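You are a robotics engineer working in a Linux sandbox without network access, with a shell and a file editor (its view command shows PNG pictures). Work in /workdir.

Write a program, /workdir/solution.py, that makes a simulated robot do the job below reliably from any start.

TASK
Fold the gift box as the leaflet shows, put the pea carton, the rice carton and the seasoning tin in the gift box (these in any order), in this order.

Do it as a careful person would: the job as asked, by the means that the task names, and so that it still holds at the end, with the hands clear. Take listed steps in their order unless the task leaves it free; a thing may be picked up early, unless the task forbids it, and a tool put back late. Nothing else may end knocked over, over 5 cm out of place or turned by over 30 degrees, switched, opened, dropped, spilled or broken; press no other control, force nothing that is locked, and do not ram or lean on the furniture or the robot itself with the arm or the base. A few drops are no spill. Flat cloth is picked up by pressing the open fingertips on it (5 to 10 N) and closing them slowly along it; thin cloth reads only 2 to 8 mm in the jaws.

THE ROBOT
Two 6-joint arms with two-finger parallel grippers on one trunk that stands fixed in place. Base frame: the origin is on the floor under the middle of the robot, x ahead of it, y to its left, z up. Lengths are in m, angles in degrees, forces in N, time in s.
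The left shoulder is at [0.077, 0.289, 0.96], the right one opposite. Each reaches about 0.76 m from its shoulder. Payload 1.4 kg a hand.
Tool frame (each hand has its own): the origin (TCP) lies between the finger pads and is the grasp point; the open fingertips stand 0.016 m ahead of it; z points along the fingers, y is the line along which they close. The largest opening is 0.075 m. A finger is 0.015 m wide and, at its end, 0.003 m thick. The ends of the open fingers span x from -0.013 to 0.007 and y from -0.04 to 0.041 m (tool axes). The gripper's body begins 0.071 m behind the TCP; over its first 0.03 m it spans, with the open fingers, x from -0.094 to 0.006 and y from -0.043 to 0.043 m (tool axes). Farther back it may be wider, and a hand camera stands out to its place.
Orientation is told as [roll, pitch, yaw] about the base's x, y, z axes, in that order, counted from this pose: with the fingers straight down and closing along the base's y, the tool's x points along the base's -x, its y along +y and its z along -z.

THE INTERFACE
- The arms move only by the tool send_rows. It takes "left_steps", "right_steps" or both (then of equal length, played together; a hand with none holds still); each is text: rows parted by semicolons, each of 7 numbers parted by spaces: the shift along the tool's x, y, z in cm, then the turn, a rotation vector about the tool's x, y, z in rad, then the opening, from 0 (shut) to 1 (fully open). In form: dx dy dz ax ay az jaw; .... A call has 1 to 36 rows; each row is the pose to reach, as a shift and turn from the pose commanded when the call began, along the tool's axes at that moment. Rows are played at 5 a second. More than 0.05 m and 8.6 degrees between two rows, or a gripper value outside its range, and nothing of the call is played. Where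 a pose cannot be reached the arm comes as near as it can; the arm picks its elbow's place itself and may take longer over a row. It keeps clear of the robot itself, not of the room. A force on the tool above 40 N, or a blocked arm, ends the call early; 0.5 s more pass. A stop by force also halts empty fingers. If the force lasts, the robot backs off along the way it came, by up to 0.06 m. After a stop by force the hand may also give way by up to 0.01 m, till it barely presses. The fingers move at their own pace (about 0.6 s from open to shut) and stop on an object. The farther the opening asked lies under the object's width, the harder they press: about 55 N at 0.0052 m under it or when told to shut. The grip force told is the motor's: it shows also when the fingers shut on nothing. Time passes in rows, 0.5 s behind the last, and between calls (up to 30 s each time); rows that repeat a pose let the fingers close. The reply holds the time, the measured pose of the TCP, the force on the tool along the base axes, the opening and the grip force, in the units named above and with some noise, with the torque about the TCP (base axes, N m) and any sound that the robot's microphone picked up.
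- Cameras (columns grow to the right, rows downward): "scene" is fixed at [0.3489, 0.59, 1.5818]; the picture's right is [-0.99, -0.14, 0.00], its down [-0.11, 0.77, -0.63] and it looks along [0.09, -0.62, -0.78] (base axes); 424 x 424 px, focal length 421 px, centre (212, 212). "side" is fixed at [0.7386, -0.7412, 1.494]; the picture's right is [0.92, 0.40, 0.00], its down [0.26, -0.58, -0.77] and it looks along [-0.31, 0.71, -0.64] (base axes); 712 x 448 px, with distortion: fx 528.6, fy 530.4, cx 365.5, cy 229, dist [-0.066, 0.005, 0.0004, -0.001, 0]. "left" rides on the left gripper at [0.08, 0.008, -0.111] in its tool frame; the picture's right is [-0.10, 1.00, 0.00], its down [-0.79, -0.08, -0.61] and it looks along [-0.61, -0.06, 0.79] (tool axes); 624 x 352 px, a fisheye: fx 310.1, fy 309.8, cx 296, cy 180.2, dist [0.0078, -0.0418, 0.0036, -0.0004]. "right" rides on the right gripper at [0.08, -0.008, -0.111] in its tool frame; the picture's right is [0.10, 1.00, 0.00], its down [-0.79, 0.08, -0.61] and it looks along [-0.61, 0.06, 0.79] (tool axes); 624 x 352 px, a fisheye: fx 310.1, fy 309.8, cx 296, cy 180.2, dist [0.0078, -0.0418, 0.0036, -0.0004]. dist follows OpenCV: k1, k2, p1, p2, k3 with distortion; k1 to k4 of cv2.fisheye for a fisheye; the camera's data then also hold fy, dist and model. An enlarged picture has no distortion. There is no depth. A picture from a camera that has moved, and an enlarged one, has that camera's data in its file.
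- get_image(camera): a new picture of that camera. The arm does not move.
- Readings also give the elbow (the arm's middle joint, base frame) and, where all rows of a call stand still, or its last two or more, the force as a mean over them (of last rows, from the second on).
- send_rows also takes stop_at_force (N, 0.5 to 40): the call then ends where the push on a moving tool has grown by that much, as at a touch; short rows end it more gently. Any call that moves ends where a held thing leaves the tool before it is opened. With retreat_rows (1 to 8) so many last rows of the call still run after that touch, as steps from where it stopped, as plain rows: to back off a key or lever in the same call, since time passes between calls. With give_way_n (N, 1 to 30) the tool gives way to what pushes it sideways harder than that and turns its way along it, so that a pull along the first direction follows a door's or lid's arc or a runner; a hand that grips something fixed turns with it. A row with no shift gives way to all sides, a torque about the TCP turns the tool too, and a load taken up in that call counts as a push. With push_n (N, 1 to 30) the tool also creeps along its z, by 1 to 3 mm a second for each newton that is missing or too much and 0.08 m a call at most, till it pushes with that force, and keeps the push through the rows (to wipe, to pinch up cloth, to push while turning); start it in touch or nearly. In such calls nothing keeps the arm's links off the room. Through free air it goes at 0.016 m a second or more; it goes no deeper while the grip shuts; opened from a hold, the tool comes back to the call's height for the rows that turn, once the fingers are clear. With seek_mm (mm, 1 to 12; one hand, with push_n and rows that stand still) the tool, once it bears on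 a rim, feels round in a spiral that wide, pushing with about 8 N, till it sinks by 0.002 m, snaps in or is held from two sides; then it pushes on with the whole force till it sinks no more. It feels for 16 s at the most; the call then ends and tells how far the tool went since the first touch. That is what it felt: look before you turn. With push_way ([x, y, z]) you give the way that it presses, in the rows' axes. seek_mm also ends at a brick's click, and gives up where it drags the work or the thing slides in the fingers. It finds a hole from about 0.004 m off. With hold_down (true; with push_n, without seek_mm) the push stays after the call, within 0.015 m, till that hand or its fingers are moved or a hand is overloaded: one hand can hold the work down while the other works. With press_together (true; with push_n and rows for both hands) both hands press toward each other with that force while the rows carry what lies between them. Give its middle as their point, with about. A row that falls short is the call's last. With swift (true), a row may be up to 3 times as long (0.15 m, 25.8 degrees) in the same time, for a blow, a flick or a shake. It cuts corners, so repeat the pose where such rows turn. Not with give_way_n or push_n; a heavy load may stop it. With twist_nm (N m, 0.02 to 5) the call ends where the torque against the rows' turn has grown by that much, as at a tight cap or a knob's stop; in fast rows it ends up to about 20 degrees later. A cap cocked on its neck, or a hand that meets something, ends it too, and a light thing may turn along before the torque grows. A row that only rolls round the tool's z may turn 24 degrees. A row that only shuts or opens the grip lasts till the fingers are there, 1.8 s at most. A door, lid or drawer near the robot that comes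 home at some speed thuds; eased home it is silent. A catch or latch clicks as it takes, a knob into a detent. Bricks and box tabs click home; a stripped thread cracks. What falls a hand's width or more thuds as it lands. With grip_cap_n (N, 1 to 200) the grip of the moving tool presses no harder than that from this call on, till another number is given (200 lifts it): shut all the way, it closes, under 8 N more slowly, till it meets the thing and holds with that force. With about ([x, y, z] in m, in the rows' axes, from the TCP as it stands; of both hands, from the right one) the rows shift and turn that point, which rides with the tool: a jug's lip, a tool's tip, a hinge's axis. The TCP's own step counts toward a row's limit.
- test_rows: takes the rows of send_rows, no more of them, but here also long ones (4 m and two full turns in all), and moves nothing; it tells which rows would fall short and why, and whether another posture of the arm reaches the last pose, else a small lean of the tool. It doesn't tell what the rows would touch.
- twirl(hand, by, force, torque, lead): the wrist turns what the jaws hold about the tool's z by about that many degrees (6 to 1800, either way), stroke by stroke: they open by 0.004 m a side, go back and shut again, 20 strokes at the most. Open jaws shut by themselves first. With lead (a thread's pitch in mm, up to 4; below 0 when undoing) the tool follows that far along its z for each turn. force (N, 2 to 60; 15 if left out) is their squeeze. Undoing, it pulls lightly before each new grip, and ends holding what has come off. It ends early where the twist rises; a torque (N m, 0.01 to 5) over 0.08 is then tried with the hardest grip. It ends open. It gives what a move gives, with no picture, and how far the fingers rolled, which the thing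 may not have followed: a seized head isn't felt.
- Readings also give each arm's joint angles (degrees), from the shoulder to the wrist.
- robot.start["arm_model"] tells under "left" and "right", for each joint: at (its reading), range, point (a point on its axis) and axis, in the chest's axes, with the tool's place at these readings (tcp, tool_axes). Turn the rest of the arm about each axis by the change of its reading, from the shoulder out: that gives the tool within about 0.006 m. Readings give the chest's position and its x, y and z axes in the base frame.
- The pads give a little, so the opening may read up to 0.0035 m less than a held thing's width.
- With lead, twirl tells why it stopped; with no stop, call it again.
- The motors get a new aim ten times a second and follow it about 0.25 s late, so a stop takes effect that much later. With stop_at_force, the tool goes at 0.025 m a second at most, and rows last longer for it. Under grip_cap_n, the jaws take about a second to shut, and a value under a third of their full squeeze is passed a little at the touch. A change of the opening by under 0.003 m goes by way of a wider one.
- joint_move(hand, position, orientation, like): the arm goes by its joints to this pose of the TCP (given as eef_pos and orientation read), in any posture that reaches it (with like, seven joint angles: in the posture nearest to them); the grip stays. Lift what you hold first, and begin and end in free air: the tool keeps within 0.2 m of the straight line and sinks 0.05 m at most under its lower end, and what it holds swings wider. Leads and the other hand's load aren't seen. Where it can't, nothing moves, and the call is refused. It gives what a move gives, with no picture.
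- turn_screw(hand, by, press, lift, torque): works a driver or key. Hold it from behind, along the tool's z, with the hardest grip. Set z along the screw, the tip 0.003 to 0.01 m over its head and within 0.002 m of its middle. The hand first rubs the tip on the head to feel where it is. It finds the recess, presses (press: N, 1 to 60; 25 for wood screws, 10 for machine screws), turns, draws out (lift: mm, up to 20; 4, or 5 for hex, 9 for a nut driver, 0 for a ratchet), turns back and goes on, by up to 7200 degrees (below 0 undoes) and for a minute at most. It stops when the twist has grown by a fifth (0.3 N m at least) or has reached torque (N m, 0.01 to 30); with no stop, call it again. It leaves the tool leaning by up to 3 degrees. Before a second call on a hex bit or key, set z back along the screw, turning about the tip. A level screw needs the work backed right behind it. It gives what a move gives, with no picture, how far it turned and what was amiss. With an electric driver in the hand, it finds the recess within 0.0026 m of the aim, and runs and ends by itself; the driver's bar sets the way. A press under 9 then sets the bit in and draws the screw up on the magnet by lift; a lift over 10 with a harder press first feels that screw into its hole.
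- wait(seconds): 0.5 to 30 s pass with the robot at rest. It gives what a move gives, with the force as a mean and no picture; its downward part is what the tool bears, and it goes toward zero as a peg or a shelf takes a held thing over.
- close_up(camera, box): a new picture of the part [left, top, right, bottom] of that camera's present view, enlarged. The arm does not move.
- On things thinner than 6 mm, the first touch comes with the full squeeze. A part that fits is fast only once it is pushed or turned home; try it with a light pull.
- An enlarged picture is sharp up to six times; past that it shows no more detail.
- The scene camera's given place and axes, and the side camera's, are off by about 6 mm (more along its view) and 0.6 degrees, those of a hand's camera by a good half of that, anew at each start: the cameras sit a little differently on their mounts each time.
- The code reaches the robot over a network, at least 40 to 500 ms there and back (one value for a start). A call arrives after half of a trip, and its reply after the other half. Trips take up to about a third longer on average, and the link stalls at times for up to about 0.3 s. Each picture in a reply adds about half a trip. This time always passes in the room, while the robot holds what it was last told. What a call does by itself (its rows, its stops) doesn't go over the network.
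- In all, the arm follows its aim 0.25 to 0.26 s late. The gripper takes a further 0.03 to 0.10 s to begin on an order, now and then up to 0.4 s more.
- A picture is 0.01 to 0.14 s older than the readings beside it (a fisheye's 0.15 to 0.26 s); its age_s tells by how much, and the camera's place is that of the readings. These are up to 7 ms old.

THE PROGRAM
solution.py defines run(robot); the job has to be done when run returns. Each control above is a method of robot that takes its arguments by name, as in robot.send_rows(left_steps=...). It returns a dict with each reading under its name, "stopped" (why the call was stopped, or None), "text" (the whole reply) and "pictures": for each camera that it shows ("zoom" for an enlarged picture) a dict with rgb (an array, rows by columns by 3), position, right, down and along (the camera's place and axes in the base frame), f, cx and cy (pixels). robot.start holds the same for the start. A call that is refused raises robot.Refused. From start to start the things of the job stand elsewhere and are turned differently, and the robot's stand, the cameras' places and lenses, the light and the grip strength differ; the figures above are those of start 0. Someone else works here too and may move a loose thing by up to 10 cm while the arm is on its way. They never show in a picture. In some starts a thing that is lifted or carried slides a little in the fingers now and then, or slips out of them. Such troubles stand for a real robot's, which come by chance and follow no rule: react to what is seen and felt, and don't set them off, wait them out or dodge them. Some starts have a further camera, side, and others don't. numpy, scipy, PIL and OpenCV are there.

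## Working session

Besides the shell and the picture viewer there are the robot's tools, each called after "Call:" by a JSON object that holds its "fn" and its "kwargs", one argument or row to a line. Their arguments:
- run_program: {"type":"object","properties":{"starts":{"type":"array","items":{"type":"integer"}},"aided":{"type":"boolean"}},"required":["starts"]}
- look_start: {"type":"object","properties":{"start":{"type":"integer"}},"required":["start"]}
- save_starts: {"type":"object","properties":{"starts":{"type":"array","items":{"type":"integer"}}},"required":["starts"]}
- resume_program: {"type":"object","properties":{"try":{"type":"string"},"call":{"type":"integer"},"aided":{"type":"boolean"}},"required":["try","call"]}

Start 0 reads:
time_s: 0.0
left_eef_pos: [0.3156, 0.1061, 0.9535]
left_orientation: [-0.2, 0.1, -0.2]
left_contact_force: [-0.1, -0.5, 0.2]
left_wrist_torque: [0.02, -0.02, -0.01]
left_opening: 0.0749
left_finger_force: 0.1
left_joint angles: [32.9, 18.8, 0.0, 88.6, 72.5, 89.8, 32.6]
left_elbow: [0.1482, 0.243, 1.2098]
right_eef_pos: [0.25, -0.4776, 1.0196]
right_orientation: [-0.9, 0.0, -0.3]
right_contact_force: [-0.5, 0.3, -0.6]
right_wrist_torque: [-0.04, 0.01, -0.02]
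right_opening: 0.0749
right_finger_force: 0.0
right_joint angles: [-36.9, 4.8, 0.0, 90.5, 84.1, 90.7, -36.6]
right_elbow: [0.0938, -0.3251, 1.2229]
chest position: [-0.0001, -0.0001, 0.9601]
chest axes: [[1.0, 0.0004, 0.0], [-0.0004, 1.0, 0.0], [0.0, 0.0, 1.0]]
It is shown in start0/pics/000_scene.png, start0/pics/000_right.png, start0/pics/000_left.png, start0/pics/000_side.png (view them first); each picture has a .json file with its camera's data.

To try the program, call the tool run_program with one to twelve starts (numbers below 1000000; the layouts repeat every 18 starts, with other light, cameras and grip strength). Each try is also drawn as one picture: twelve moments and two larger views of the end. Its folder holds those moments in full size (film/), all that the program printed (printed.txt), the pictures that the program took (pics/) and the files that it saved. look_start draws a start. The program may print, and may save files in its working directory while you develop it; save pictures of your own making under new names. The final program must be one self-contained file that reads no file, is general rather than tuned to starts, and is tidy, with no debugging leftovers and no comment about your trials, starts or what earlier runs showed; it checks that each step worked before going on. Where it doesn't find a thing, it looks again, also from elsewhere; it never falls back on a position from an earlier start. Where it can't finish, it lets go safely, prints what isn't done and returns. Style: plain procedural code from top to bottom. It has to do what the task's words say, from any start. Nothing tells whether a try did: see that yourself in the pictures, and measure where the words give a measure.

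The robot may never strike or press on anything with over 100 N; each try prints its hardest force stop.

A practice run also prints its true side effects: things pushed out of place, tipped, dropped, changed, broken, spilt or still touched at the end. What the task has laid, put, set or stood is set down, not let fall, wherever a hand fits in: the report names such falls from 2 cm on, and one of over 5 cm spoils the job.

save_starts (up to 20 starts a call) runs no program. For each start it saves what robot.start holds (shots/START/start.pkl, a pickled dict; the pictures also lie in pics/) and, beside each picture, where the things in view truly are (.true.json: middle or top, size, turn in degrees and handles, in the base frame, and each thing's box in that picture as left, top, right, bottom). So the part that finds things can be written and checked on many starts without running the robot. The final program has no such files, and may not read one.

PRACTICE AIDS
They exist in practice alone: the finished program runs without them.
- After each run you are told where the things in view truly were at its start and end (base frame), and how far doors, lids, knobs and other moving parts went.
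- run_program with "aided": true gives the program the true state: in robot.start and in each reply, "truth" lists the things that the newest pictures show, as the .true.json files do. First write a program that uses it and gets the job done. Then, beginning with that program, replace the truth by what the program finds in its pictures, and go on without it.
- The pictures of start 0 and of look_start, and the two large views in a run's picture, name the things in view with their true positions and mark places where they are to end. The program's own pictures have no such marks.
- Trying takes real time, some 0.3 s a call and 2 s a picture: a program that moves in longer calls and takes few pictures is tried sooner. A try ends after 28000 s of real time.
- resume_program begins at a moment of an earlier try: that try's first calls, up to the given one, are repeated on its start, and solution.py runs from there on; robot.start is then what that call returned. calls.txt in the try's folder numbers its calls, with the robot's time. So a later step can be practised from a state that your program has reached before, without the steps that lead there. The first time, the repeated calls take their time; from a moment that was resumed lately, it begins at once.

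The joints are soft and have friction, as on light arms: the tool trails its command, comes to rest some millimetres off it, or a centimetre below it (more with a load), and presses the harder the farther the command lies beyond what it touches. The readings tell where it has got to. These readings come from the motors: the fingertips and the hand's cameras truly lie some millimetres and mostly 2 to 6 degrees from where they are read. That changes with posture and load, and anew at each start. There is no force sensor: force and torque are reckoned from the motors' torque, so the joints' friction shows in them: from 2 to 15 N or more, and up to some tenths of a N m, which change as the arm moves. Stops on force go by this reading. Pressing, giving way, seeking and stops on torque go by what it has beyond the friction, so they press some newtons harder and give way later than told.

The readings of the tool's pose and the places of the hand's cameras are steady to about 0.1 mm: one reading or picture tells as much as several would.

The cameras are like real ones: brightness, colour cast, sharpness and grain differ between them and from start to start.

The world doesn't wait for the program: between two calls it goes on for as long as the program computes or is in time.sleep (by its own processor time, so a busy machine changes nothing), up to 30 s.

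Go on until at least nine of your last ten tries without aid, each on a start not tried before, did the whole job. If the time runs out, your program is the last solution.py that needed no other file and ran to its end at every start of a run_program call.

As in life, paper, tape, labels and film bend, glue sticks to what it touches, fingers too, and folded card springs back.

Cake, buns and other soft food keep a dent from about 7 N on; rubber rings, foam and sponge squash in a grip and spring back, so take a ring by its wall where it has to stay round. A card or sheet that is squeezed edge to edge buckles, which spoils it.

```bash
cd /workdir; ls -laR . | head -50; nproc; free -g; python3 -c "import cv2, scipy, numpy; print(cv2.__version__, scipy.__version__, numpy.__version__)"; for f in start0/pics/*.json; do echo $f; cat $f; echo; done
```

```text
.:
total 16
drwxr-xr-x  4 agent agent 4096 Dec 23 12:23 .
drwxr-xr-x 22 root  root  4096 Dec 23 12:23 ..
drwxr-xr-x  2 agent agent 4096 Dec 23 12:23 pics
drwxr-xr-x  3 agent agent 4096 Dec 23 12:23 start0

./pics:
total 8
drwxr-xr-x 2 agent agent 4096 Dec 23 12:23 .
drwxr-xr-x 4 agent agent 4096 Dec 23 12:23 ..

./start0:
total 12
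drwxr-xr-x 3 agent agent 4096 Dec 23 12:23 .
drwxr-xr-x 4 agent agent 4096 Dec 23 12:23 ..
drwxr-xr-x 2 agent agent 4096 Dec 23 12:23 pics

./start0/pics:
total 1432
drwxr-xr-x 2 agent agent   4096 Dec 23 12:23 .
drwxr-xr-x 3 agent agent   4096 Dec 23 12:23 ..
-rw-r--r-- 1 agent agent    276 Jan  1  1970 000_left.json
-rw-r--r-- 1 agent agent 360139 Jan  1  1970 000_left.png
-rw-r--r-- 1 agent agent    276 Jan  1  1970 000_right.json
-rw-r--r-- 1 agent agent 354450 Jan  1  1970 000_right.png
-rw-r--r-- 1 agent agent    195 Jan  1  1970 000_scene.json
-rw-r--r-- 1 agent agent 284439 Jan  1  1970 000_scene.png
-rw-r--r-- 1 agent agent    273 Jan  1  1970 000_side.json
-rw-r--r-- 1 agent agent 437181 Jan  1  1970 000_side.png
2
               total        used        free      shared  buff/cache   available
Mem:               3           0           3           0           0           3
Swap:              0           0           0
4.12.0 1.16.1 2.3.5
start0/pics/000_left.json
{"position": [0.2357, 0.1147, 1.0638], "right": [0.1009, 0.9949, -0.0032], "down": [0.787, -0.0779, 0.6121], "along": [0.6086, -0.0643, -0.7908], "f": 310.1, "cx": 296.0, "cy": 180.2, "fy": 309.8, "dist": [0.0078, -0.0418, 0.0036, -0.0004], "model": "fisheye", "age_s": 0.231}
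start0/pics/000_right.json
{"position": [0.1701, -0.4831, 1.1306], "right": [-0.0924, 0.9956, -0.0152], "down": [0.7868, 0.0824, 0.6117], "along": [0.6103, 0.0446, -0.791], "f": 310.1, "cx": 296.0, "cy": 180.2, "fy": 309.8, "dist": [0.0078, -0.0418, 0.0036, -0.0004], "model": "fisheye", "age_s": 0.216}
start0/pics/000_scene.json
{"position": [0.3489, 0.59, 1.5818], "right": [-0.9898, -0.1425, 0.0], "down": [-0.1107, 0.7686, -0.63], "along": [0.0898, -0.6236, -0.7766], "f": 420.7, "cx": 212.0, "cy": 212.0, "age_s": 0.089}
start0/pics/000_side.json
{"position": [0.7386, -0.7412, 1.494], "right": [0.9159, 0.4013, 0.0], "down": [0.2557, -0.5837, -0.7707], "along": [-0.3093, 0.7059, -0.6372], "f": 528.6, "cx": 365.5, "cy": 229.0, "fy": 530.4, "dist": [-0.066, 0.005, 0.0004, -0.001, 0], "model": "radial", "age_s": 0.094}
```

View /workdir/start0/pics/000_scene.png

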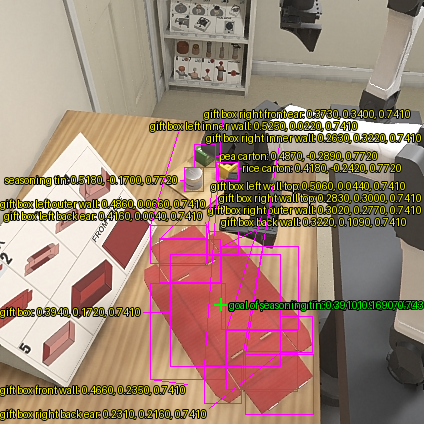

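View /workdir/start0/pics/000_side.png

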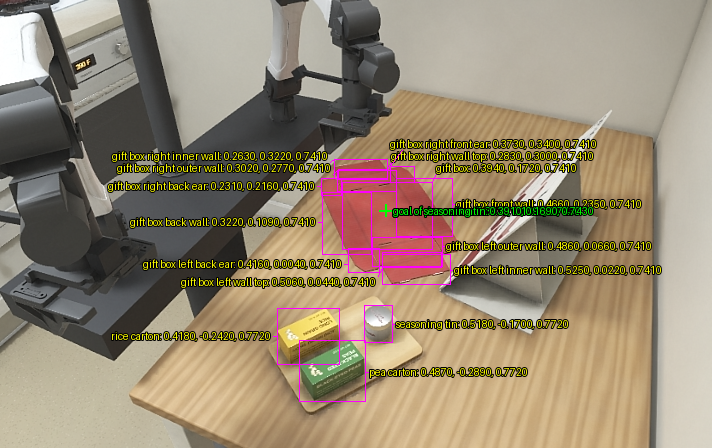

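View /workdir/start0/pics/000_left.png

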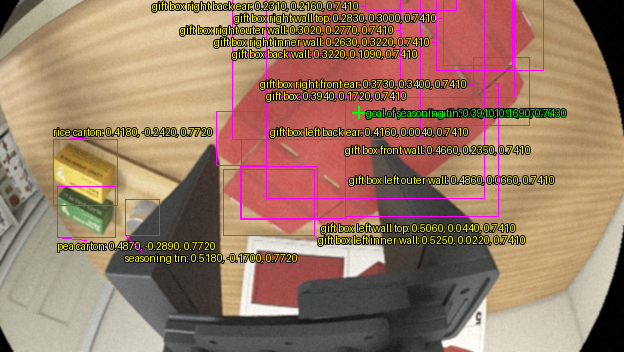

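View /workdir/start0/pics/000_right.png

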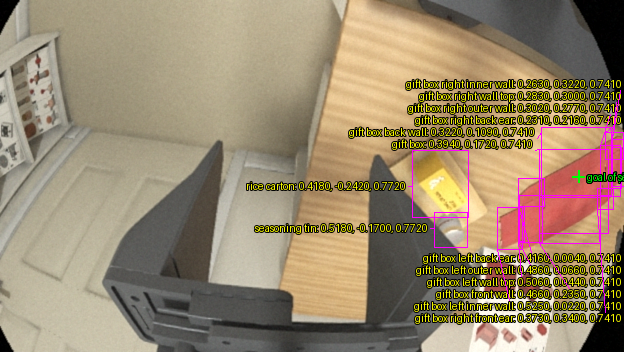

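Call:
{"fn": "save_starts", "kwargs": {
  "starts": [0,1,2,3,4,5,6,7,8,9,10,11,12,13,14,15,16,17]
}}

```text
shots/0: start.pkl, pics/000_scene.true.json, pics/000_right.true.json, pics/000_left.true.json, pics/000_side.true.json
shots/1: start.pkl, pics/000_scene.true.json, pics/000_right.true.json, pics/000_left.true.json, pics/000_side.true.json
shots/2: start.pkl, pics/000_scene.true.json, pics/000_right.true.json, pics/000_left.true.json, pics/000_side.true.json
shots/3: start.pkl, pics/000_scene.true.json, pics/000_right.true.json, pics/000_left.true.json, pics/000_side.true.json
shots/4: start.pkl, pics/000_scene.true.json, pics/000_right.true.json, pics/000_left.true.json, pics/000_side.true.json
shots/5: start.pkl, pics/000_scene.true.json, pics/000_right.true.json, pics/000_left.true.json, pics/000_side.true.json
shots/6: start.pkl, pics/000_scene.true.json, pics/000_right.true.json, pics/000_left.true.json, pics/000_side.true.json
shots/7: start.pkl, pics/000_scene.true.json, pics/000_right.true.json, pics/000_left.true.json, pics/000_side.true.json
shots/8: start.pkl, pics/000_scene.true.json, pics/000_right.true.json, pics/000_left.true.json, pics/000_side.true.json
shots/9: start.pkl, pics/000_scene.true.json, pics/000_right.true.json, pics/000_left.true.json, pics/000_side.true.json
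shots/10: start.pkl, pics/000_scene.true.json, pics/000_right.true.json, pics/000_left.true.json, pics/000_side.true.json
shots/11: start.pkl, pics/000_scene.true.json, pics/000_right.true.json, pics/000_left.true.json, pics/000_side.true.json
shots/12: start.pkl, pics/000_scene.true.json, pics/000_right.true.json, pics/000_left.true.json, pics/000_side.true.json
shots/13: start.pkl, pics/000_scene.true.json, pics/000_right.true.json, pics/000_left.true.json, pics/000_side.true.json
shots/14: start.pkl, pics/000_scene.true.json, pics/000_right.true.json, pics/000_left.true.json, pics/000_side.true.json
shots/15: start.pkl, pics/000_scene.true.json, pics/000_right.true.json, pics/000_left.true.json, pics/000_side.true.json
shots/16: start.pkl, pics/000_scene.true.json, pics/000_right.true.json, pics/000_left.true.json, pics/000_side.true.json
shots/17: start.pkl, pics/000_scene.true.json, pics/000_right.true.json, pics/000_left.true.json, pics/000_side.true.json
```

```bash
cd /workdir; ls -la shots/0 shots/0/pics; cat shots/0/pics/000_scene.true.json; echo; python3 -c "
import pickle
d=pickle.load(open('shots/0/start.pkl','rb'))
for k,v in d.items():
    if k=='pictures':
        for c,p in v.items(): print(c,{a:(b if a!='rgb' else b.shape) for a,b in p.items()})
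    else: print(k,':',v)
"
```

```text
shots/0:
total 2768
drwxr-xr-x  3 agent agent    4096 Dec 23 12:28 .
drwxr-xr-x 20 agent agent    4096 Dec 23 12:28 ..
drwxr-xr-x  2 agent agent    4096 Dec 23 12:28 pics
-rw-r--r--  1 agent agent 2819524 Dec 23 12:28 start.pkl

shots/0/pics:
total 1388
drwxr-xr-x 2 agent agent   4096 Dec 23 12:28 .
drwxr-xr-x 3 agent agent   4096 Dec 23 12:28 ..
-rw-r--r-- 1 agent agent    276 Jan  1  1970 000_left.json
-rw-r--r-- 1 agent agent 344448 Jan  1  1970 000_left.png
-rw-r--r-- 1 agent agent   3339 Jan  1  1970 000_left.true.json
-rw-r--r-- 1 agent agent    276 Jan  1  1970 000_right.json
-rw-r--r-- 1 agent agent 343212 Jan  1  1970 000_right.png
-rw-r--r-- 1 agent agent   3319 Jan  1  1970 000_right.true.json
-rw-r--r-- 1 agent agent    195 Jan  1  1970 000_scene.json
-rw-r--r-- 1 agent agent 263571 Jan  1  1970 000_scene.png
-rw-r--r-- 1 agent agent   3348 Jan  1  1970 000_scene.true.json
-rw-r--r-- 1 agent agent    273 Jan  1  1970 000_side.json
-rw-r--r-- 1 agent agent 419970 Jan  1  1970 000_side.png
-rw-r--r-- 1 agent agent   3348 Jan  1  1970 000_side.true.json
{"time_s": 0.0, "things": [{"name": "gift box", "centre": [0.394, 0.172, 0.741], "size": [0.226, 0.138, 0.003], "yaw": 131.0, "tilt": 0, "foot_top_z": [0.74, 0.743], "box": [170, 254, 280, 366]}, {"name": "pea carton", "centre": [0.487, -0.289, 0.772], "size": [0.095, 0.044, 0.044], "yaw": -124.0, "tilt": 0, "foot_top_z": [0.75, 0.794], "box": [194, 144, 215, 167]}, {"name": "gift box inside", "top": [0.391, 0.169, 0.743], "size": [0.182, 0.111], "yaw": 131.0}, {"name": "rice carton", "centre": [0.418, -0.242, 0.772], "size": [0.095, 0.044, 0.044], "yaw": -124.0, "tilt": 0, "foot_top_z": [0.75, 0.794], "box": [216, 162, 238, 180]}, {"name": "seasoning tin", "centre": [0.518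, -0.17, 0.772], "size": [0.05, 0.05, 0.044], "yaw": 146.0, "tilt": 0, "foot_top_z": [0.75, 0.794], "box": [184, 167, 203, 191]}, {"name": "gift box back wall", "centre": [0.322, 0.109, 0.741], "moves": "turns", "axis": [-0.66, 0.75, 0.0], "pivot": [0.342, 0.126, 0.741], "now": 0.0, "shut_open": [90.0, 0.0], "box": [221, 246, 298, 329]}, {"name": "gift box right back ear", "centre": [0.231, 0.216, 0.741], "handles": [[0.217, 0.238, 0.741]], "moves": "turns", "axis": [0.75, 0.66, 0.0], "pivot": [0.249, 0.191, 0.741], "now": 0.0, "shut_open": [90.0, 0.0], "box": [280, 316, 312, 352]}, {"name": "gift box left back ear", "centre": [0.416, 0.004, 0.741], "handles": [[0.436, -0.013, 0.741]], "moves": "turns", "axis": [-0.75, -0.66, 0.0], "pivot": [0.394, 0.026, 0.741], "now": 0.0, "shut_open": [90.0, 0.0], "box": [209, 231, 238, 255]}, {"name": "gift box right outer wall", "centre": [0.302, 0.277, 0.741], "moves": "turns", "axis": [0.75, 0.66, 0.0], "pivot": [0.32, 0.257, 0.741], "now": 0.0, "shut_open": [90.0, 0.0], "box": [226, 330, 297, 389]}, {"name": "gift box left outer wall", "centre": [0.486, 0.066, 0.741], "moves": "turns", "axis": [-0.75, -0.66, 0.0], "pivot": [0.469, 0.086, 0.741], "now": 0.0, "shut_open": [90.0, 0.0], "box": [159, 239, 220, 282]}, {"name": "gift box right wall top", "centre": [0.283, 0.3, 0.741], "moves": "turns", "axis": [0.75, 0.66, 0.0], "pivot": [0.285, 0.297, 0.741], "now": 0.0, "shut_open": [90.0, 0.0], "box": [243, 351, 297, 391]}, {"name": "gift box left wall top", "centre": [0.506, 0.044, 0.741], "moves": "turns", "axis": [-0.75, -0.66, 0.0], "pivot": [0.504, 0.046, 0.741], "now": 0.0, "shut_open": [90.0, 0.0], "box": [159, 238, 207, 265]}, {"name": "gift box front wall", "centre": [0.466, 0.235, 0.741], "moves": "turns", "axis": [0.66, -0.75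, 0.0], "pivot": [0.446, 0.217, 0.741], "now": 0.0, "shut_open": [90.0, 0.0], "box": [150, 283, 225, 379]}, {"name": "gift box right inner wall", "centre": [0.263, 0.322, 0.741], "handles": [[0.251, 0.335, 0.741]], "moves": "turns", "axis": [0.75, 0.66, 0.0], "pivot": [0.28, 0.302, 0.741], "now": 0.0, "shut_open": [90.0, 0.0], "box": [245, 354, 313, 414]}, {"name": "gift box left inner wall", "centre": [0.525, 0.022, 0.741], "handles": [[0.537, 0.008, 0.741]], "moves": "turns", "axis": [-0.75, -0.66, 0.0], "pivot": [0.508, 0.041, 0.741], "now": 0.0, "shut_open": [90.0, 0.0], "box": [150, 225, 206, 263]}, {"name": "gift box right front ear", "centre": [0.373, 0.34, 0.741], "handles": [[0.352, 0.357, 0.741]], "moves": "turns", "axis": [0.75, 0.66, 0.0], "pivot": [0.394, 0.318, 0.741], "now": 0.0, "shut_open": [90.0, 0.0], "box": [204, 365, 241, 403]}]}
stopped : None
text : time_s: 0.0
left_eef_pos: [0.3156, 0.1061, 0.9535]
left_orientation: [-0.2, 0.1, -0.2]
left_contact_force: [-0.1, -0.5, 0.2]
left_wrist_torque: [0.02, -0.02, -0.01]
left_opening: 0.0749
left_finger_force: 0.1
left_joint angles: [32.9, 18.8, 0.0, 88.6, 72.5, 89.8, 32.6]
left_elbow: [0.1482, 0.243, 1.2098]
right_eef_pos: [0.25, -0.4776, 1.0196]
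right_orientation: [-0.9, 0.0, -0.3]
right_contact_force: [-0.5, 0.3, -0.6]
right_wrist_torque: [-0.04, 0.01, -0.02]
right_opening: 0.0749
right_finger_force: 0.0
right_joint angles: [-36.9, 4.8, 0.0, 90.5, 84.1, 90.7, -36.6]
right_elbow: [0.0938, -0.3251, 1.2229]
chest position: [-0.0001, -0.0001, 0.9601]
chest axes: [[1.0, 0.0004, 0.0], [-0.0004, 1.0, 0.0], [0.0, 0.0, 1.0]]
time_s : 0.0
left_eef_pos : [0.3156, 0.1061, 0.9535]
left_orientation : [-0.2, 0.1, -0.2]
left_contact_force : [-0.1, -0.5, 0.2]
left_wrist_torque : [0.02, -0.02, -0.01]
left_opening : 0.0749
left_finger_force : 0.1
left_joint angles : [32.9, 18.8, 0.0, 88.6, 72.5, 89.8, 32.6]
left_elbow : [0.1482, 0.243, 1.2098]
right_eef_pos : [0.25, -0.4776, 1.0196]
right_orientation : [-0.9, 0.0, -0.3]
right_contact_force : [-0.5, 0.3, -0.6]
right_wrist_torque : [-0.04, 0.01, -0.02]
right_opening : 0.0749
right_finger_force : 0.0
right_joint angles : [-36.9, 4.8, 0.0, 90.5, 84.1, 90.7, -36.6]
right_elbow : [0.0938, -0.3251, 1.2229]
chest position : [-0.0001, -0.0001, 0.9601]
chest axes : [[1.0, 0.0004, 0.0], [-0.0004, 1.0, 0.0], [0.0, 0.0, 1.0]]
scene {'position': array([0.3489, 0.59  , 1.5818]), 'right': array([-0.9898, -0.1425,  0.    ]), 'down': array([-0.1107,  0.7686, -0.63  ]), 'along': array([ 0.0898, -0.6236, -0.7766]), 'f': 420.7, 'cx': 212.0, 'cy': 212.0, 'age_s': 0.089, 'rgb': (424, 424, 3)}
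right {'position': array([ 0.1701, -0.4831,  1.1306]), 'right': array([-0.0924,  0.9956, -0.0152]), 'down': array([0.7868, 0.0824, 0.6117]), 'along': array([ 0.6103,  0.0446, -0.791 ]), 'f': 310.1, 'cx': 296.0, 'cy': 180.2, 'fy': 309.8, 'dist': array([ 0.0078, -0.0418,  0.0036, -0.0004]), 'model': 'fisheye', 'age_s': 0.216, 'rgb': (352, 624, 3)}
left {'position': array([0.2357, 0.1147, 1.0638]), 'right': array([ 0.1009,  0.9949, -0.0032]), 'down': array([ 0.787 , -0.0779,  0.6121]), 'along': array([ 0.6086, -0.0643, -0.7908]), 'f': 310.1, 'cx': 296.0, 'cy': 180.2, 'fy': 309.8, 'dist': array([ 0.0078, -0.0418,  0.0036, -0.0004]), 'model': 'fisheye', 'age_s': 0.231, 'rgb': (352, 624, 3)}
side {'position': array([ 0.7386, -0.7412,  1.494 ]), 'right': array([0.9159, 0.4013, 0.    ]), 'down': array([ 0.2557, -0.5837, -0.7707]), 'along': array([-0.3093,  0.7059, -0.6372]), 'f': 528.6, 'cx': 365.5, 'cy': 229.0, 'fy': 530.4, 'dist': array([-0.066 ,  0.005 ,  0.0004, -0.001 ,  0.    ]), 'model': 'radial', 'age_s': 0.094, 'rgb': (448, 712, 3)}
arm_model : {'left': {'at': [32.87, 18.82, 0.0, 88.59, 72.55, 89.77, 32.64], 'range': [[-148.0, 173.0], [-88.0, 118.0], [0.0, 0.0], [2.0, 175.0], [-88.0, 88.0], [2.0, 178.0], [-118.0, 118.0]], 'point': [[0.06, 0.3, -0.0409], [0.0768, 0.2891, 0.0], [0.0768, 0.2891, 0.0], [0.1483, 0.2429, 0.2499], [0.3598, 0.1063, 0.2338], [0.393, 0.0848, 0.1599], [0.3598, 0.1062, 0.1245]], 'axis': [[0.0, 0.0, -1.0], [0.5427, 0.8399, 0.0], [0.0, 0.0, 0.0], [0.5427, 0.8399, 0.0], [0.5427, 0.8399, 0.0], [0.8399, -0.5427, 0.0007], [0.0016, 0.0037, 1.0]], 'slides': [False, False, False, False, False, False, False], 'tcp': [0.3156, 0.1058, -0.0064], 'tool_axes': [[-1.0, 0.004, 0.0016], [0.004, 1.0, -0.0037], [-0.0016, -0.0037, -1.0]]}, 'right': {'at': [-36.87, 4.84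, 0.0, 90.53, 84.11, 90.72, -36.56], 'range': [[-148.0, 173.0], [-88.0, 118.0], [0.0, 0.0], [2.0, 175.0], [-88.0, 88.0], [2.0, 178.0], [-118.0, 118.0]], 'point': [[0.06, -0.3, -0.0409], [0.076, -0.312, 0.0], [0.076, -0.312, 0.0], [0.0938, -0.3253, 0.2631], [0.2935, -0.4751, 0.2999], [0.3256, -0.4992, 0.2262], [0.294, -0.476, 0.1906]], 'axis': [[0.0, 0.0, 1.0], [0.5999, 0.8, 0.0], [0.0, 0.0, 0.0], [0.5999, 0.8, 0.0], [0.5999, 0.8, 0.0], [-0.8, 0.5999, -0.009], [-0.0004, -0.0155, -0.9999]], 'slides': [False, False, False, False, False, False, False], 'tcp': [0.2499, -0.4778, 0.0596], 'tool_axes': [[-1.0, 0.0055, 0.0003], [0.0055, 0.9999, -0.0155], [-0.0004, -0.0155, -0.9999]]}}
```

```bash
cd /workdir; mkdir -p v; cat > mont.py <<'E'
import sys,cv2,numpy as np
def mont(files,out,cols=3,scale=1.0):
    ims=[cv2.imread(f) for f in files]
    ims=[cv2.resize(i,None,fx=scale,fy=scale,interpolation=cv2.INTER_CUBIC if scale>1 else cv2.INTER_AREA) for i in ims]
    h=max(i.shape[0] for i in ims);w=max(i.shape[1] for i in ims)
    rows=(len(ims)+cols-1)//cols
    M=np.zeros((rows*h,cols*w,3),np.uint8)
    for k,i in enumerate(ims):
        M[k//cols*h:k//cols*h+i.shape[0],k%cols*w:k%cols*w+i.shape[1]]=i
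        cv2.putText(M,'/'.join(files[k].split('/')[-3:])[-30:],(k%cols*w+3,k//cols*h+12),0,0.4,(0,255,255),1)
    cv2.imwrite(out,M)
if __name__=='__main__':
    mont(sys.argv[4:],sys.argv[1],int(sys.argv[2]),float(sys.argv[3]))
E
python3 mont.py v/a.png 3 1.2 shots/{0,1,2,3,4,5,6,7,8}/pics/000_scene.png; python3 mont.py v/b.png 3 1.2 shots/{9,10,11,12,13,14,15,16,17}/pics/000_scene.png
python3 - <<'E'
import json,pickle,numpy as np
for s in range(18):
    d=pickle.load(open(f'shots/{s}/start.pkl','rb'))
    T={}
    for c in d['pictures']:
        for t in json.load(open(f'shots/{s}/pics/000_{c}.true.json'))['things']: T[t['name']]=t
    print(s,list(d['pictures']),d['pictures']['scene']['position'],d['left_eef_pos'],d['right_eef_pos'],d['chest position'])
    for n,t in T.items():
        if 'moves' not in t: print('    ',n,t.get('centre',t.get('top')),t['size'],t['yaw'])
E
```

```text
0 ['scene', 'right', 'left', 'side'] [0.3489 0.59   1.5818] [0.3156, 0.1061, 0.9535] [0.25, -0.4776, 1.0196] [-0.0001, -0.0001, 0.9601]
     gift box [0.394, 0.172, 0.741] [0.226, 0.138, 0.003] 131.0
     pea carton [0.487, -0.289, 0.772] [0.095, 0.044, 0.044] -124.0
     gift box inside [0.391, 0.169, 0.743] [0.182, 0.111] 131.0
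     rice carton [0.418, -0.242, 0.772] [0.095, 0.044, 0.044] -124.0
     seasoning tin [0.518, -0.17, 0.772] [0.05, 0.05, 0.044] 146.0
1 ['scene', 'right', 'left', 'side'] [0.6258 0.5603 1.5698] [0.3189, 0.0998, 0.9775] [0.2356, -0.4903, 1.0103] [-0.0, -0.0, 0.96]
     gift box [0.365, 0.141, 0.741] [0.226, 0.138, 0.003] -52.0
     pea carton [0.45, -0.229, 0.772] [0.095, 0.044, 0.044] 82.0
     gift box inside [0.368, 0.144, 0.743] [0.182, 0.111] -52.0
     rice carton [0.533, -0.24, 0.772] [0.095, 0.044, 0.044] 82.0
     seasoning tin [0.475, -0.349, 0.772] [0.05, 0.05, 0.044] -8.0
2 ['scene', 'right', 'left', 'side'] [0.1374 0.7163 1.4748] [0.3785, 0.1825, 0.9535] [0.2772, -0.4443, 0.9521] [-0.0, -0.0, 0.9601]
     gift box [0.415, 0.25, 0.741] [0.226, 0.138, 0.003] 74.0
     pea carton [0.499, -0.177, 0.772] [0.095, 0.044, 0.044] -56.0
     gift box inside [0.411, 0.251, 0.743] [0.182, 0.111] 74.0
     rice carton [0.429, -0.224, 0.772] [0.095, 0.044, 0.044] -56.0
     seasoning tin [0.399, -0.104, 0.772] [0.05, 0.05, 0.044] -146.0
3 ['scene', 'right', 'left', 'side'] [-0.0448  0.7143  1.3438] [0.335, 0.2117, 0.9534] [0.3208, -0.0936, 0.9533] [-0.0001, -0.0, 0.96]
     gift box [0.391, 0.289, 0.741] [0.226, 0.138, 0.003] 118.0
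     pea carton [0.395, -0.123, 0.772] [0.095, 0.044, 0.044] 123.0
     gift box inside [0.387, 0.287, 0.743] [0.182, 0.111] 118.0
     rice carton [0.465, -0.077, 0.772] [0.095, 0.044, 0.044] 123.0
     seasoning tin [0.494, -0.197, 0.772] [0.05, 0.05, 0.044] 33.0
     maple board [0.457, -0.14, 0.745] [0.16, 0.23, 0.01] 33.0
4 ['scene', 'right', 'left', 'side'] [0.684  0.6429 1.556 ] [0.3221, 0.2269, 0.9527] [0.2694, -0.0381, 0.9538] [-0.0001, -0.0001, 0.9599]
     gift box [0.367, 0.31, 0.741] [0.226, 0.138, 0.003] -110.0
     pea carton [0.379, -0.203, 0.772] [0.095, 0.044, 0.044] -59.0
     gift box inside [0.371, 0.309, 0.743] [0.182, 0.111] -110.0
     rice carton [0.307, -0.246, 0.772] [0.095, 0.044, 0.044] -59.0
     seasoning tin [0.284, -0.124, 0.772] [0.05, 0.05, 0.044] -149.0
     maple board [0.319, -0.183, 0.745] [0.16, 0.23, 0.01] -149.0
5 ['scene', 'right', 'left', 'side'] [0.1795 0.4229 1.6836] [0.3129, 0.1131, 0.9537] [0.3117, -0.54, 0.9542] [-0.0, 0.0002, 0.9599]
     gift box [0.507, 0.171, 0.741] [0.226, 0.138, 0.003] -94.0
     pea carton [0.514, -0.19, 0.772] [0.095, 0.044, 0.044] 3.0
     gift box inside [0.511, 0.171, 0.743] [0.182, 0.111] -94.0
     rice carton [0.519, -0.274, 0.772] [0.095, 0.044, 0.044] 3.0
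     seasoning tin [0.401, -0.239, 0.772] [0.05, 0.05, 0.044] -87.0
6 ['scene', 'right', 'left', 'side'] [ 0.1442 -0.6314  1.6129] [0.2663, 0.0633, 0.9999] [0.2174, -0.5091, 1.0133] [0.0001, -0.0, 0.9601]
     gift box [0.413, 0.098, 0.741] [0.226, 0.138, 0.003] 82.0
     pea carton [0.437, -0.361, 0.772] [0.095, 0.044, 0.044] -174.0
     gift box inside [0.409, 0.098, 0.743] [0.182, 0.111] 82.0
     rice carton [0.428, -0.278, 0.772] [0.095, 0.044, 0.044] -174.0
     seasoning tin [0.548, -0.307, 0.772] [0.05, 0.05, 0.044] 96.0
7 ['scene', 'right', 'left', 'side'] [0.3777 0.5951 1.5375] [0.2673, 0.0611, 0.9949] [0.2862, -0.5669, 0.9535] [0.0001, 0.0, 0.9599]
     gift box [0.446, 0.097, 0.741] [0.226, 0.138, 0.003] 69.0
     pea carton [0.464, -0.302, 0.772] [0.095, 0.044, 0.044] -176.0
     gift box inside [0.442, 0.098, 0.743] [0.182, 0.111] 69.0
     rice carton [0.458, -0.219, 0.772] [0.095, 0.044, 0.044] -176.0
     seasoning tin [0.577, -0.252, 0.772] [0.05, 0.05, 0.044] 94.0
8 ['scene', 'right', 'left', 'side'] [ 0.0988 -0.5149  1.6427] [0.3441, 0.1949, 0.9535] [0.2656, -0.4613, 1.0124] [0.0001, -0.0001, 0.9599]
     gift box [0.4, 0.224, 0.741] [0.226, 0.138, 0.003] 118.0
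     pea carton [0.612, -0.22, 0.772] [0.095, 0.044, 0.044] -55.0
     gift box inside [0.396, 0.223, 0.743] [0.182, 0.111] 118.0
     rice carton [0.543, -0.268, 0.772] [0.095, 0.044, 0.044] -55.0
     seasoning tin [0.511, -0.149, 0.772] [0.05, 0.05, 0.044] -145.0
9 ['scene', 'right', 'left', 'side'] [0.8282 0.6864 1.4681] [0.327, 0.2233, 0.9533] [0.2784, -0.4447, 0.9988] [0.0001, 0.0001, 0.96]
     gift box [0.386, 0.311, 0.741] [0.226, 0.138, 0.003] 68.0
     pea carton [0.518, -0.198, 0.772] [0.095, 0.044, 0.044] 111.0
     gift box inside [0.382, 0.313, 0.743] [0.182, 0.111] 68.0
     rice carton [0.596, -0.167, 0.772] [0.095, 0.044, 0.044] 111.0
     seasoning tin [0.599, -0.291, 0.772] [0.05, 0.05, 0.044] 21.0
10 ['scene', 'right', 'left', 'side'] [0.4381 0.6463 1.6739] [0.2537, 0.0992, 1.0138] [0.3263, -0.5244, 0.9523] [0.0001, -0.0, 0.96]
     gift box [0.432, 0.185, 0.741] [0.226, 0.138, 0.003] -105.0
     pea carton [0.536, -0.172, 0.772] [0.095, 0.044, 0.044] -31.0
     gift box inside [0.436, 0.184, 0.743] [0.182, 0.111] -105.0
     rice carton [0.493, -0.243, 0.772] [0.095, 0.044, 0.044] -31.0
     seasoning tin [0.415, -0.148, 0.772] [0.05, 0.05, 0.044] -121.0
     maple board [0.473, -0.183, 0.745] [0.16, 0.23, 0.01] -121.0
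11 ['scene', 'right', 'left', 'side'] [-0.2102 -0.5656  1.4319] [0.3036, 0.1392, 0.9759] [0.3108, -0.5459, 0.9527] [0.0, -0.0001, 0.96]
     gift box [0.455, 0.202, 0.741] [0.226, 0.138, 0.003] -99.0
     pea carton [0.445, -0.312, 0.772] [0.095, 0.044, 0.044] 178.0
     gift box inside [0.459, 0.201, 0.743] [0.182, 0.111] -99.0
     rice carton [0.448, -0.228, 0.772] [0.095, 0.044, 0.044] 178.0
     seasoning tin [0.562, -0.274, 0.772] [0.05, 0.05, 0.044] 88.0
     maple board [0.494, -0.272, 0.745] [0.16, 0.23, 0.01] 88.0
12 ['scene', 'right', 'left', 'side'] [0.9436 0.5322 1.5549] [0.2955, 0.1503, 1.016] [0.3225, -0.0865, 0.9522] [-0.0001, 0.0, 0.96]
     gift box [0.493, 0.263, 0.741] [0.226, 0.138, 0.003] -70.0
     pea carton [0.513, -0.199, 0.772] [0.095, 0.044, 0.044] -61.0
     gift box inside [0.497, 0.265, 0.743] [0.182, 0.111] -70.0
     rice carton [0.44, -0.24, 0.772] [0.095, 0.044, 0.044] -61.0
     seasoning tin [0.42, -0.118, 0.772] [0.05, 0.05, 0.044] -151.0
     maple board [0.453, -0.178, 0.745] [0.16, 0.23, 0.01] -151.0
13 ['scene', 'right', 'left', 'side'] [ 0.1102 -0.8684  1.9472] [0.2598, 0.0875, 0.9994] [0.2936, -0.5652, 0.9545] [0.0002, 0.0, 0.9599]
     gift box [0.354, 0.178, 0.741] [0.226, 0.138, 0.003] -82.0
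     pea carton [0.576, -0.327, 0.772] [0.095, 0.044, 0.044] -66.0
     gift box inside [0.358, 0.178, 0.743] [0.182, 0.111] -82.0
     rice carton [0.5, -0.362, 0.772] [0.095, 0.044, 0.044] -66.0
     seasoning tin [0.49, -0.239, 0.772] [0.05, 0.05, 0.044] -156.0
14 ['scene', 'right', 'left', 'side'] [0.2642 0.5531 1.6201] [0.3221, 0.0848, 0.9539] [0.2984, -0.5559, 0.9544] [0.0001, -0.0, 0.9598]
     gift box [0.41, 0.142, 0.741] [0.226, 0.138, 0.003] -94.0
     pea carton [0.53, -0.313, 0.772] [0.095, 0.044, 0.044] -153.0
     gift box inside [0.414, 0.142, 0.743] [0.182, 0.111] -94.0
     rice carton [0.492, -0.238, 0.772] [0.095, 0.044, 0.044] -153.0
     seasoning tin [0.615, -0.223, 0.772] [0.05, 0.05, 0.044] 117.0
15 ['scene', 'right', 'left', 'side'] [-0.024   0.7719  1.4372] [0.3162, 0.2369, 1.0192] [0.3027, -0.3884, 0.9507] [-0.0, -0.0001, 0.9599]
     gift box [0.433, 0.376, 0.741] [0.226, 0.138, 0.003] -113.0
     pea carton [0.482, -0.123, 0.772] [0.095, 0.044, 0.044] -132.0
     gift box inside [0.436, 0.375, 0.743] [0.182, 0.111] -113.0
     rice carton [0.42, -0.067, 0.772] [0.095, 0.044, 0.044] -132.0
     seasoning tin [0.528, -0.008, 0.772] [0.05, 0.05, 0.044] 138.0
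     maple board [0.483, -0.059, 0.745] [0.16, 0.23, 0.01] 138.0
16 ['scene', 'right', 'left', 'side'] [0.6685 0.5557 1.6034] [0.3553, 0.1738, 0.9535] [0.2712, -0.4556, 1.0144] [-0.0001, -0.0001, 0.9601]
     gift box [0.3, 0.203, 0.741] [0.226, 0.138, 0.003] -109.0
     pea carton [0.536, -0.197, 0.772] [0.095, 0.044, 0.044] -79.0
     gift box inside [0.304, 0.201, 0.743] [0.182, 0.111] -109.0
     rice carton [0.453, -0.212, 0.772] [0.095, 0.044, 0.044] -79.0
     seasoning tin [0.474, -0.091, 0.772] [0.05, 0.05, 0.044] -169.0
17 ['scene', 'right', 'left', 'side'] [-0.2007  0.6316  1.3618] [0.2824, 0.1766, 1.0081] [0.3209, -0.0938, 0.9535] [0.0001, -0.0, 0.96]
     gift box [0.411, 0.215, 0.741] [0.226, 0.138, 0.003] -118.0
     pea carton [0.328, -0.114, 0.772] [0.095, 0.044, 0.044] 72.0
     gift box inside [0.414, 0.213, 0.743] [0.182, 0.111] -118.0
     rice carton [0.408, -0.14, 0.772] [0.095, 0.044, 0.044] 72.0
     seasoning tin [0.332, -0.237, 0.772] [0.05, 0.05, 0.044] -18.0
     maple board [0.353, -0.172, 0.745] [0.16, 0.23, 0.01] -18.0
```

View /workdir/v/a.png

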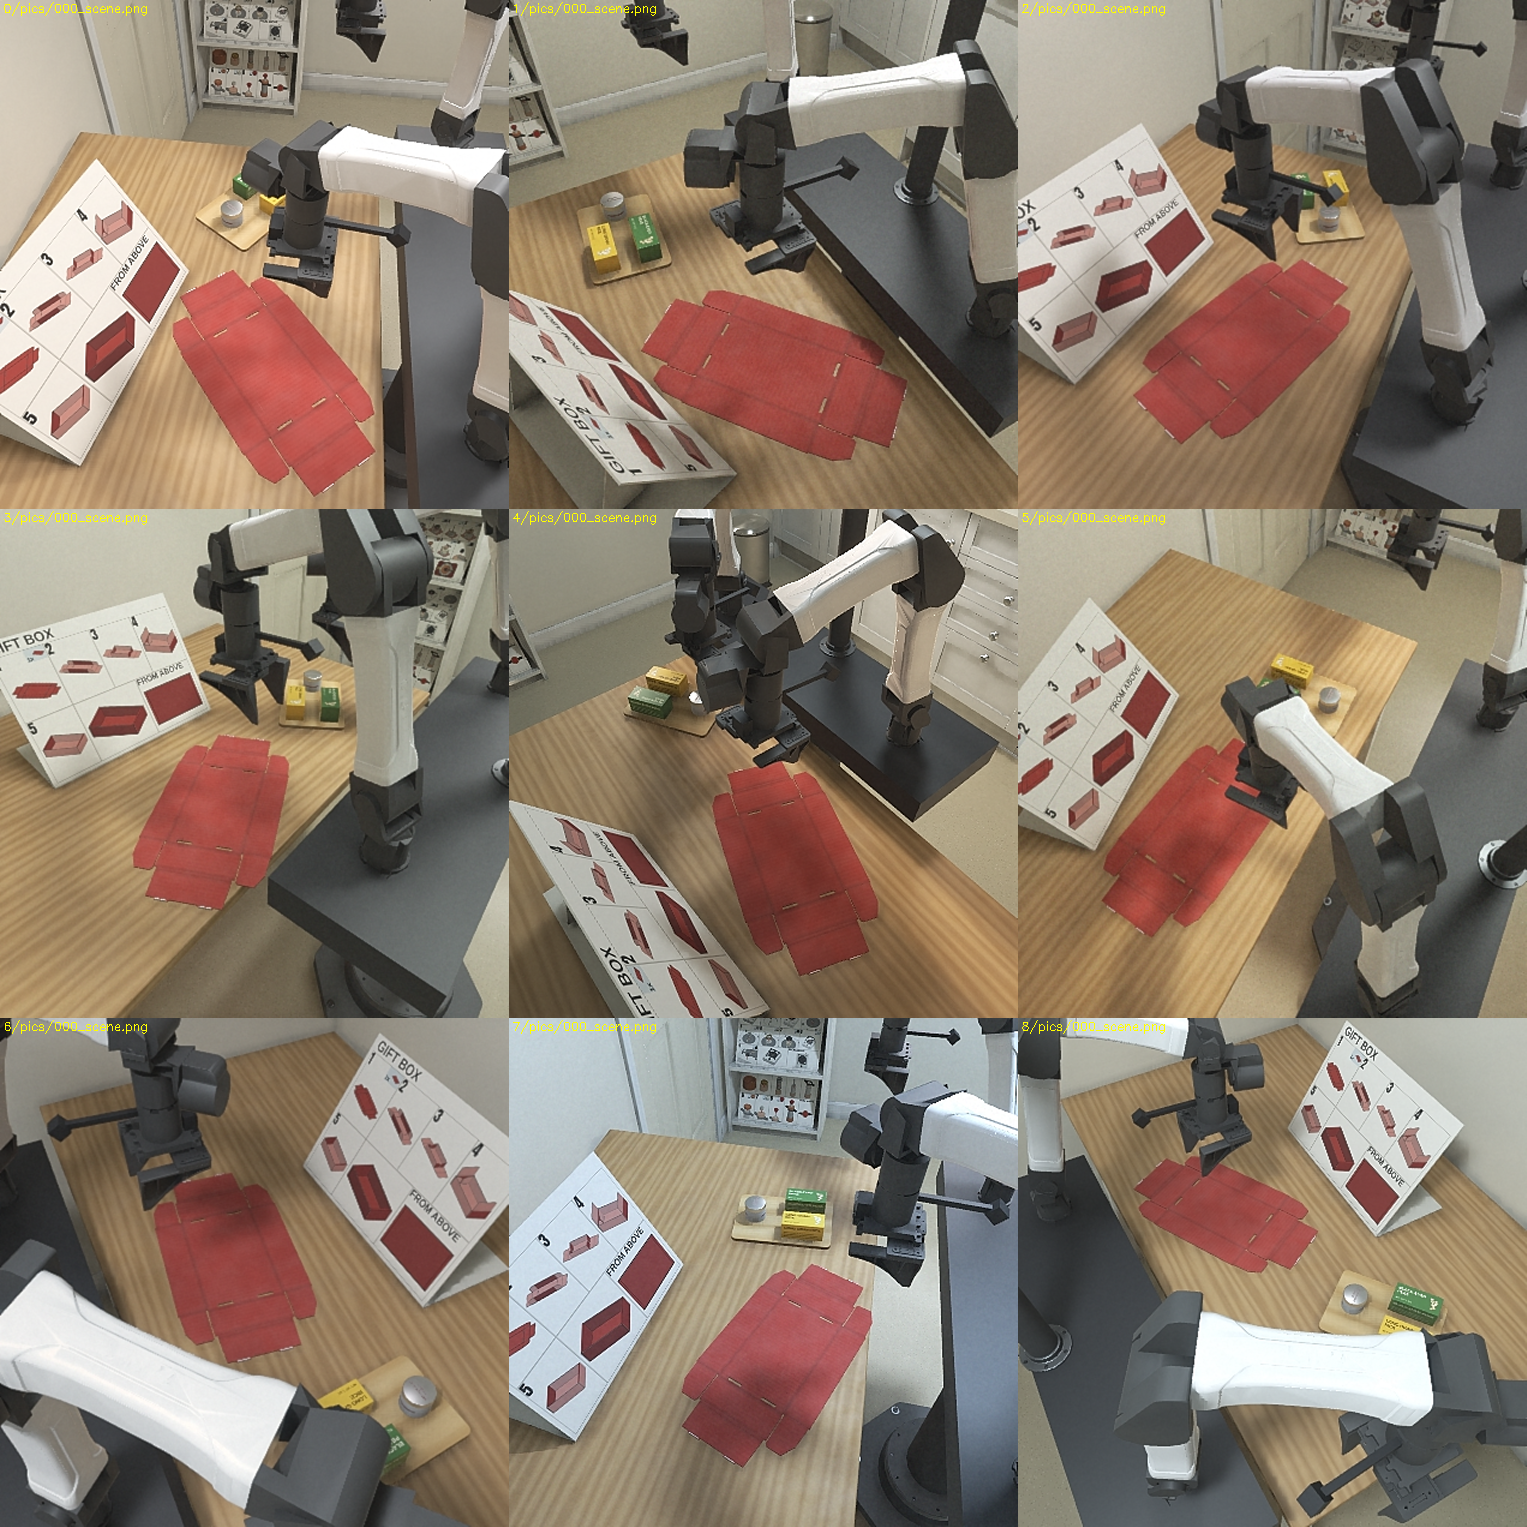

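```bash
cd /workdir; cat > solution.py <<'E'
import numpy as np, cv2
def run(robot):
    def sv(n,r):
        for k,p in r['pictures'].items():
            cv2.imwrite(f'{n}_{k}.png',p['rgb'][:,:,::-1]); print(n,k,p['rgb'].shape,{a:b for a,b in p.items() if a!='rgb'})
    r=robot.close_up(camera='scene',box=[0,60,180,240]); sv('a',r); print(r['text'])
    r=robot.close_up(camera='scene',box=[0,70,90,160]); sv('b',r)
    r=robot.close_up(camera='scene',box=[70,60,170,160]); sv('c',r)
    r=robot.close_up(camera='scene',box=[0,150,100,230]); sv('d',r)
    r=robot.close_up(camera='scene',box=[70,120,180,220]); sv('e',r)
    r=robot.close_up(camera='scene',box=[100,180,250,340]); sv('f',r)
    r=robot.close_up(camera='scene',box=[105,260,225,340]); sv('g',r)
E
```

```text
(no output)
```

Call:
{"fn": "run_program", "kwargs": {
  "starts": [3]
}}

```text
start 3: the program ran to its end; ended at 2 s after 7 calls; force stops 0; side effects: none; picture: runs/002_start3/film.png
truly, at the start (base frame, m): gift box middle [0.391, 0.289, 0.741], turned 118.0 degrees; pea carton middle [0.395, -0.123, 0.772], turned 123.0 degrees; gift box inside top [0.387, 0.287, 0.743], turned 118.0 degrees; rice carton middle [0.465, -0.077, 0.772], turned 123.0 degrees; seasoning tin middle [0.494, -0.197, 0.772], turned 33.0 degrees; gift box back wall middle [0.306, 0.245, 0.741], turned to 0.0 degrees (shut 90.0, open 0.0); gift box left back ear middle [0.373, 0.12, 0.741], turned to 0.0 degrees (shut 90.0, open 0.0); gift box left outer wall middle [0.456, 0.165, 0.741], turned to 0.0 degrees (shut 90.0, open 0.0); maple board middle [0.457, -0.14, 0.745], turned 33.0 degrees; gift box left wall top middle [0.47, 0.138, 0.741], turned to 0.0 degrees (shut 90.0, open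 0.0); gift box left inner wall middle [0.483, 0.112, 0.741], turned to 0.0 degrees (shut 90.0, open 0.0); gift box right back ear middle [0.242, 0.37, 0.741], turned to 0.0 degrees (shut 90.0, open 0.0); gift box front wall middle [0.476, 0.333, 0.741], turned to 0.0 degrees (shut 90.0, open 0.0); gift box right outer wall middle [0.326, 0.413, 0.741], turned to 0.0 degrees (shut 90.0, open 0.0); gift box left front ear middle [0.54, 0.208, 0.741], turned to 0.0 degrees (shut 90.0, open 0.0); gift box right wall top middle [0.312, 0.439, 0.741], turned to 0.0 degrees (shut 90.0, open 0.0)
truly, at the end (base frame, m): gift box middle [0.391, 0.289, 0.741], turned 118.0 degrees; pea carton middle [0.395, -0.123, 0.772], turned 123.0 degrees; gift box inside top [0.387, 0.287, 0.743], turned 118.0 degrees; rice carton middle [0.465, -0.077, 0.772], turned 123.0 degrees; seasoning tin middle [0.494, -0.197, 0.772], turned 33.0 degrees; gift box back wall middle [0.306, 0.245, 0.741], turned to 0.0 degrees (shut 90.0, open 0.0); gift box left back ear middle [0.373, 0.12, 0.741], turned to 0.0 degrees (shut 90.0, open 0.0); gift box left outer wall middle [0.456, 0.165, 0.741], turned to 0.0 degrees (shut 90.0, open 0.0); maple board middle [0.457, -0.14, 0.745], turned 33.0 degrees; gift box left wall top middle [0.47, 0.138, 0.741], turned to 0.0 degrees (shut 90.0, open 0.0); gift box left inner wall middle [0.483, 0.112, 0.741], turned to 0.0 degrees (shut 90.0, open 0.0); gift box right back ear middle [0.242, 0.37, 0.741], turned to 0.0 degrees (shut 90.0, open 0.0); gift box front wall middle [0.476, 0.333, 0.741], turned to 0.0 degrees (shut 90.0, open 0.0); gift box right outer wall middle [0.326, 0.413, 0.741], turned to 0.0 degrees (shut 90.0, open 0.0); gift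 box left front ear middle [0.54, 0.208, 0.741], turned to 0.0 degrees (shut 90.0, open 0.0); gift box right wall top middle [0.312, 0.439, 0.741], turned to 0.0 degrees (shut 90.0, open 0.0)
truly, parts that move: gift box back wall turns from 90 (shut) to 0 (open) degrees: 0 at the start, 0 to 0 on the way, 0 at the end; gift box left back ear turns from 90 (shut) to 0 (open) degrees: 0 at the start, 0 to 0 on the way, 0 at the end; gift box left outer wall turns from 90 (shut) to 0 (open) degrees: 0 at the start, 0 to 0 on the way, 0 at the end; gift box left wall top turns from 90 (shut) to 0 (open) degrees: 0 at the start, 0 to 0 on the way, 0 at the end; gift box left inner wall turns from 90 (shut) to 0 (open) degrees: 0 at the start, 0 to 0 on the way, 0 at the end; gift box right back ear turns from 90 (shut) to 0 (open) degrees: 0 at the start, 0 to 0 on the way, 0 at the end; gift box front wall turns from 90 (shut) to 0 (open) degrees: 0 at the start, 0 to 0 on the way, 0 at the end; gift box right outer wall turns from 90 (shut) to 0 (open) degrees: 0 at the start, 0 to 0 on the way, 0 at the end
a zoom (424, 424, 3) {'position': array([-0.0448,  0.7143,  1.3438]), 'right': array([-0.7748, -0.6322,  0.    ]), 'down': array([-0.4005,  0.4908, -0.7738]), 'along': array([ 0.4892, -0.5995, -0.6335]), 'f': 849.9, 'cx': 499.4, 'cy': 358.0, 'age_s': 0.072}
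2.36 times; it has an f, cx and cy of its own
b zoom (424, 424, 3) {'position': array([-0.0448,  0.7143,  1.3438]), 'right': array([-0.7748, -0.6322,  0.    ]), 'down': array([-0.4005,  0.4908, -0.7738]), 'along': array([ 0.4892, -0.5995, -0.6335]), 'f': 1699.9, 'cx': 998.8, 'cy': 669.0, 'age_s': 0.057}
c zoom (424, 424, 3) {'position': array([-0.0448,  0.7143,  1.3438]), 'right': array([-0.7748, -0.6322,  0.    ]), 'down': array([-0.4005,  0.4908, -0.7738]), 'along': array([ 0.4892, -0.5995, -0.6335]), 'f': 1529.9, 'cx': 602.1, 'cy': 644.5, 'age_s': 0.072}
d zoom (424, 424, 3) {'position': array([-0.0448,  0.7143,  1.3438]), 'right': array([-0.7748, -0.6322,  0.    ]), 'down': array([-0.4005,  0.4908, -0.7738]), 'along': array([ 0.4892, -0.5995, -0.6335]), 'f': 1529.9, 'cx': 898.9, 'cy': 305.3, 'age_s': 0.057}
e zoom (424, 424, 3) {'position': array([-0.0448,  0.7143,  1.3438]), 'right': array([-0.7748, -0.6322,  0.    ]), 'down': array([-0.4005,  0.4908, -0.7738]), 'along': array([ 0.4892, -0.5995, -0.6335]), 'f': 1390.8, 'cx': 547.3, 'cy': 373.9, 'age_s': 0.082}
f zoom (424, 424, 3) {'position': array([-0.0448,  0.7143,  1.3438]), 'right': array([-0.7748, -0.6322,  0.    ]), 'down': array([-0.4005,  0.4908, -0.7738]), 'along': array([ 0.4892, -0.5995, -0.6335]), 'f': 956.2, 'cx': 310.1, 'cy': 84.8, 'age_s': 0.067}
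g zoom (424, 424, 3) {'position': array([-0.0448,  0.7143,  1.3438]), 'right': array([-0.7748, -0.6322,  0.    ]), 'down': array([-0.4005,  0.4908, -0.7738]), 'along': array([ 0.4892, -0.5995, -0.6335]), 'f': 1274.9, 'cx': 378.1, 'cy': -98.9, 'age_s': 0.052}
```

```bash
cd /workdir; ls -R runs/002_start3; python3 mont.py v/a.png 3 1.3 runs/002_start3/{a,b,c,d,e,f}_zoom.png
```

```text
runs/002_start3:
a_zoom.png
b_zoom.png
c_zoom.png
calls.txt
d_zoom.png
e_zoom.png
f_zoom.png
film
film.png
g_zoom.png
pics
printed.txt
solution.py

runs/002_start3/film:
00_0s.png
01_0s.png
02_0s.png
03_0s.png
04_0s.png
05_0s.png
06_2s.png
07_2s.png
08_2s.png
09_2s.png
10_2s.png
11_2s.png

runs/002_start3/pics:
000_left.json
000_left.png
000_right.json
000_right.png
000_scene.json
000_scene.png
000_side.json
000_side.png
001_zoom.json
001_zoom.png
002_zoom.json
002_zoom.png
003_zoom.json
003_zoom.png
004_zoom.json
004_zoom.png
005_zoom.json
005_zoom.png
006_zoom.json
006_zoom.png
007_zoom.json
007_zoom.png
```

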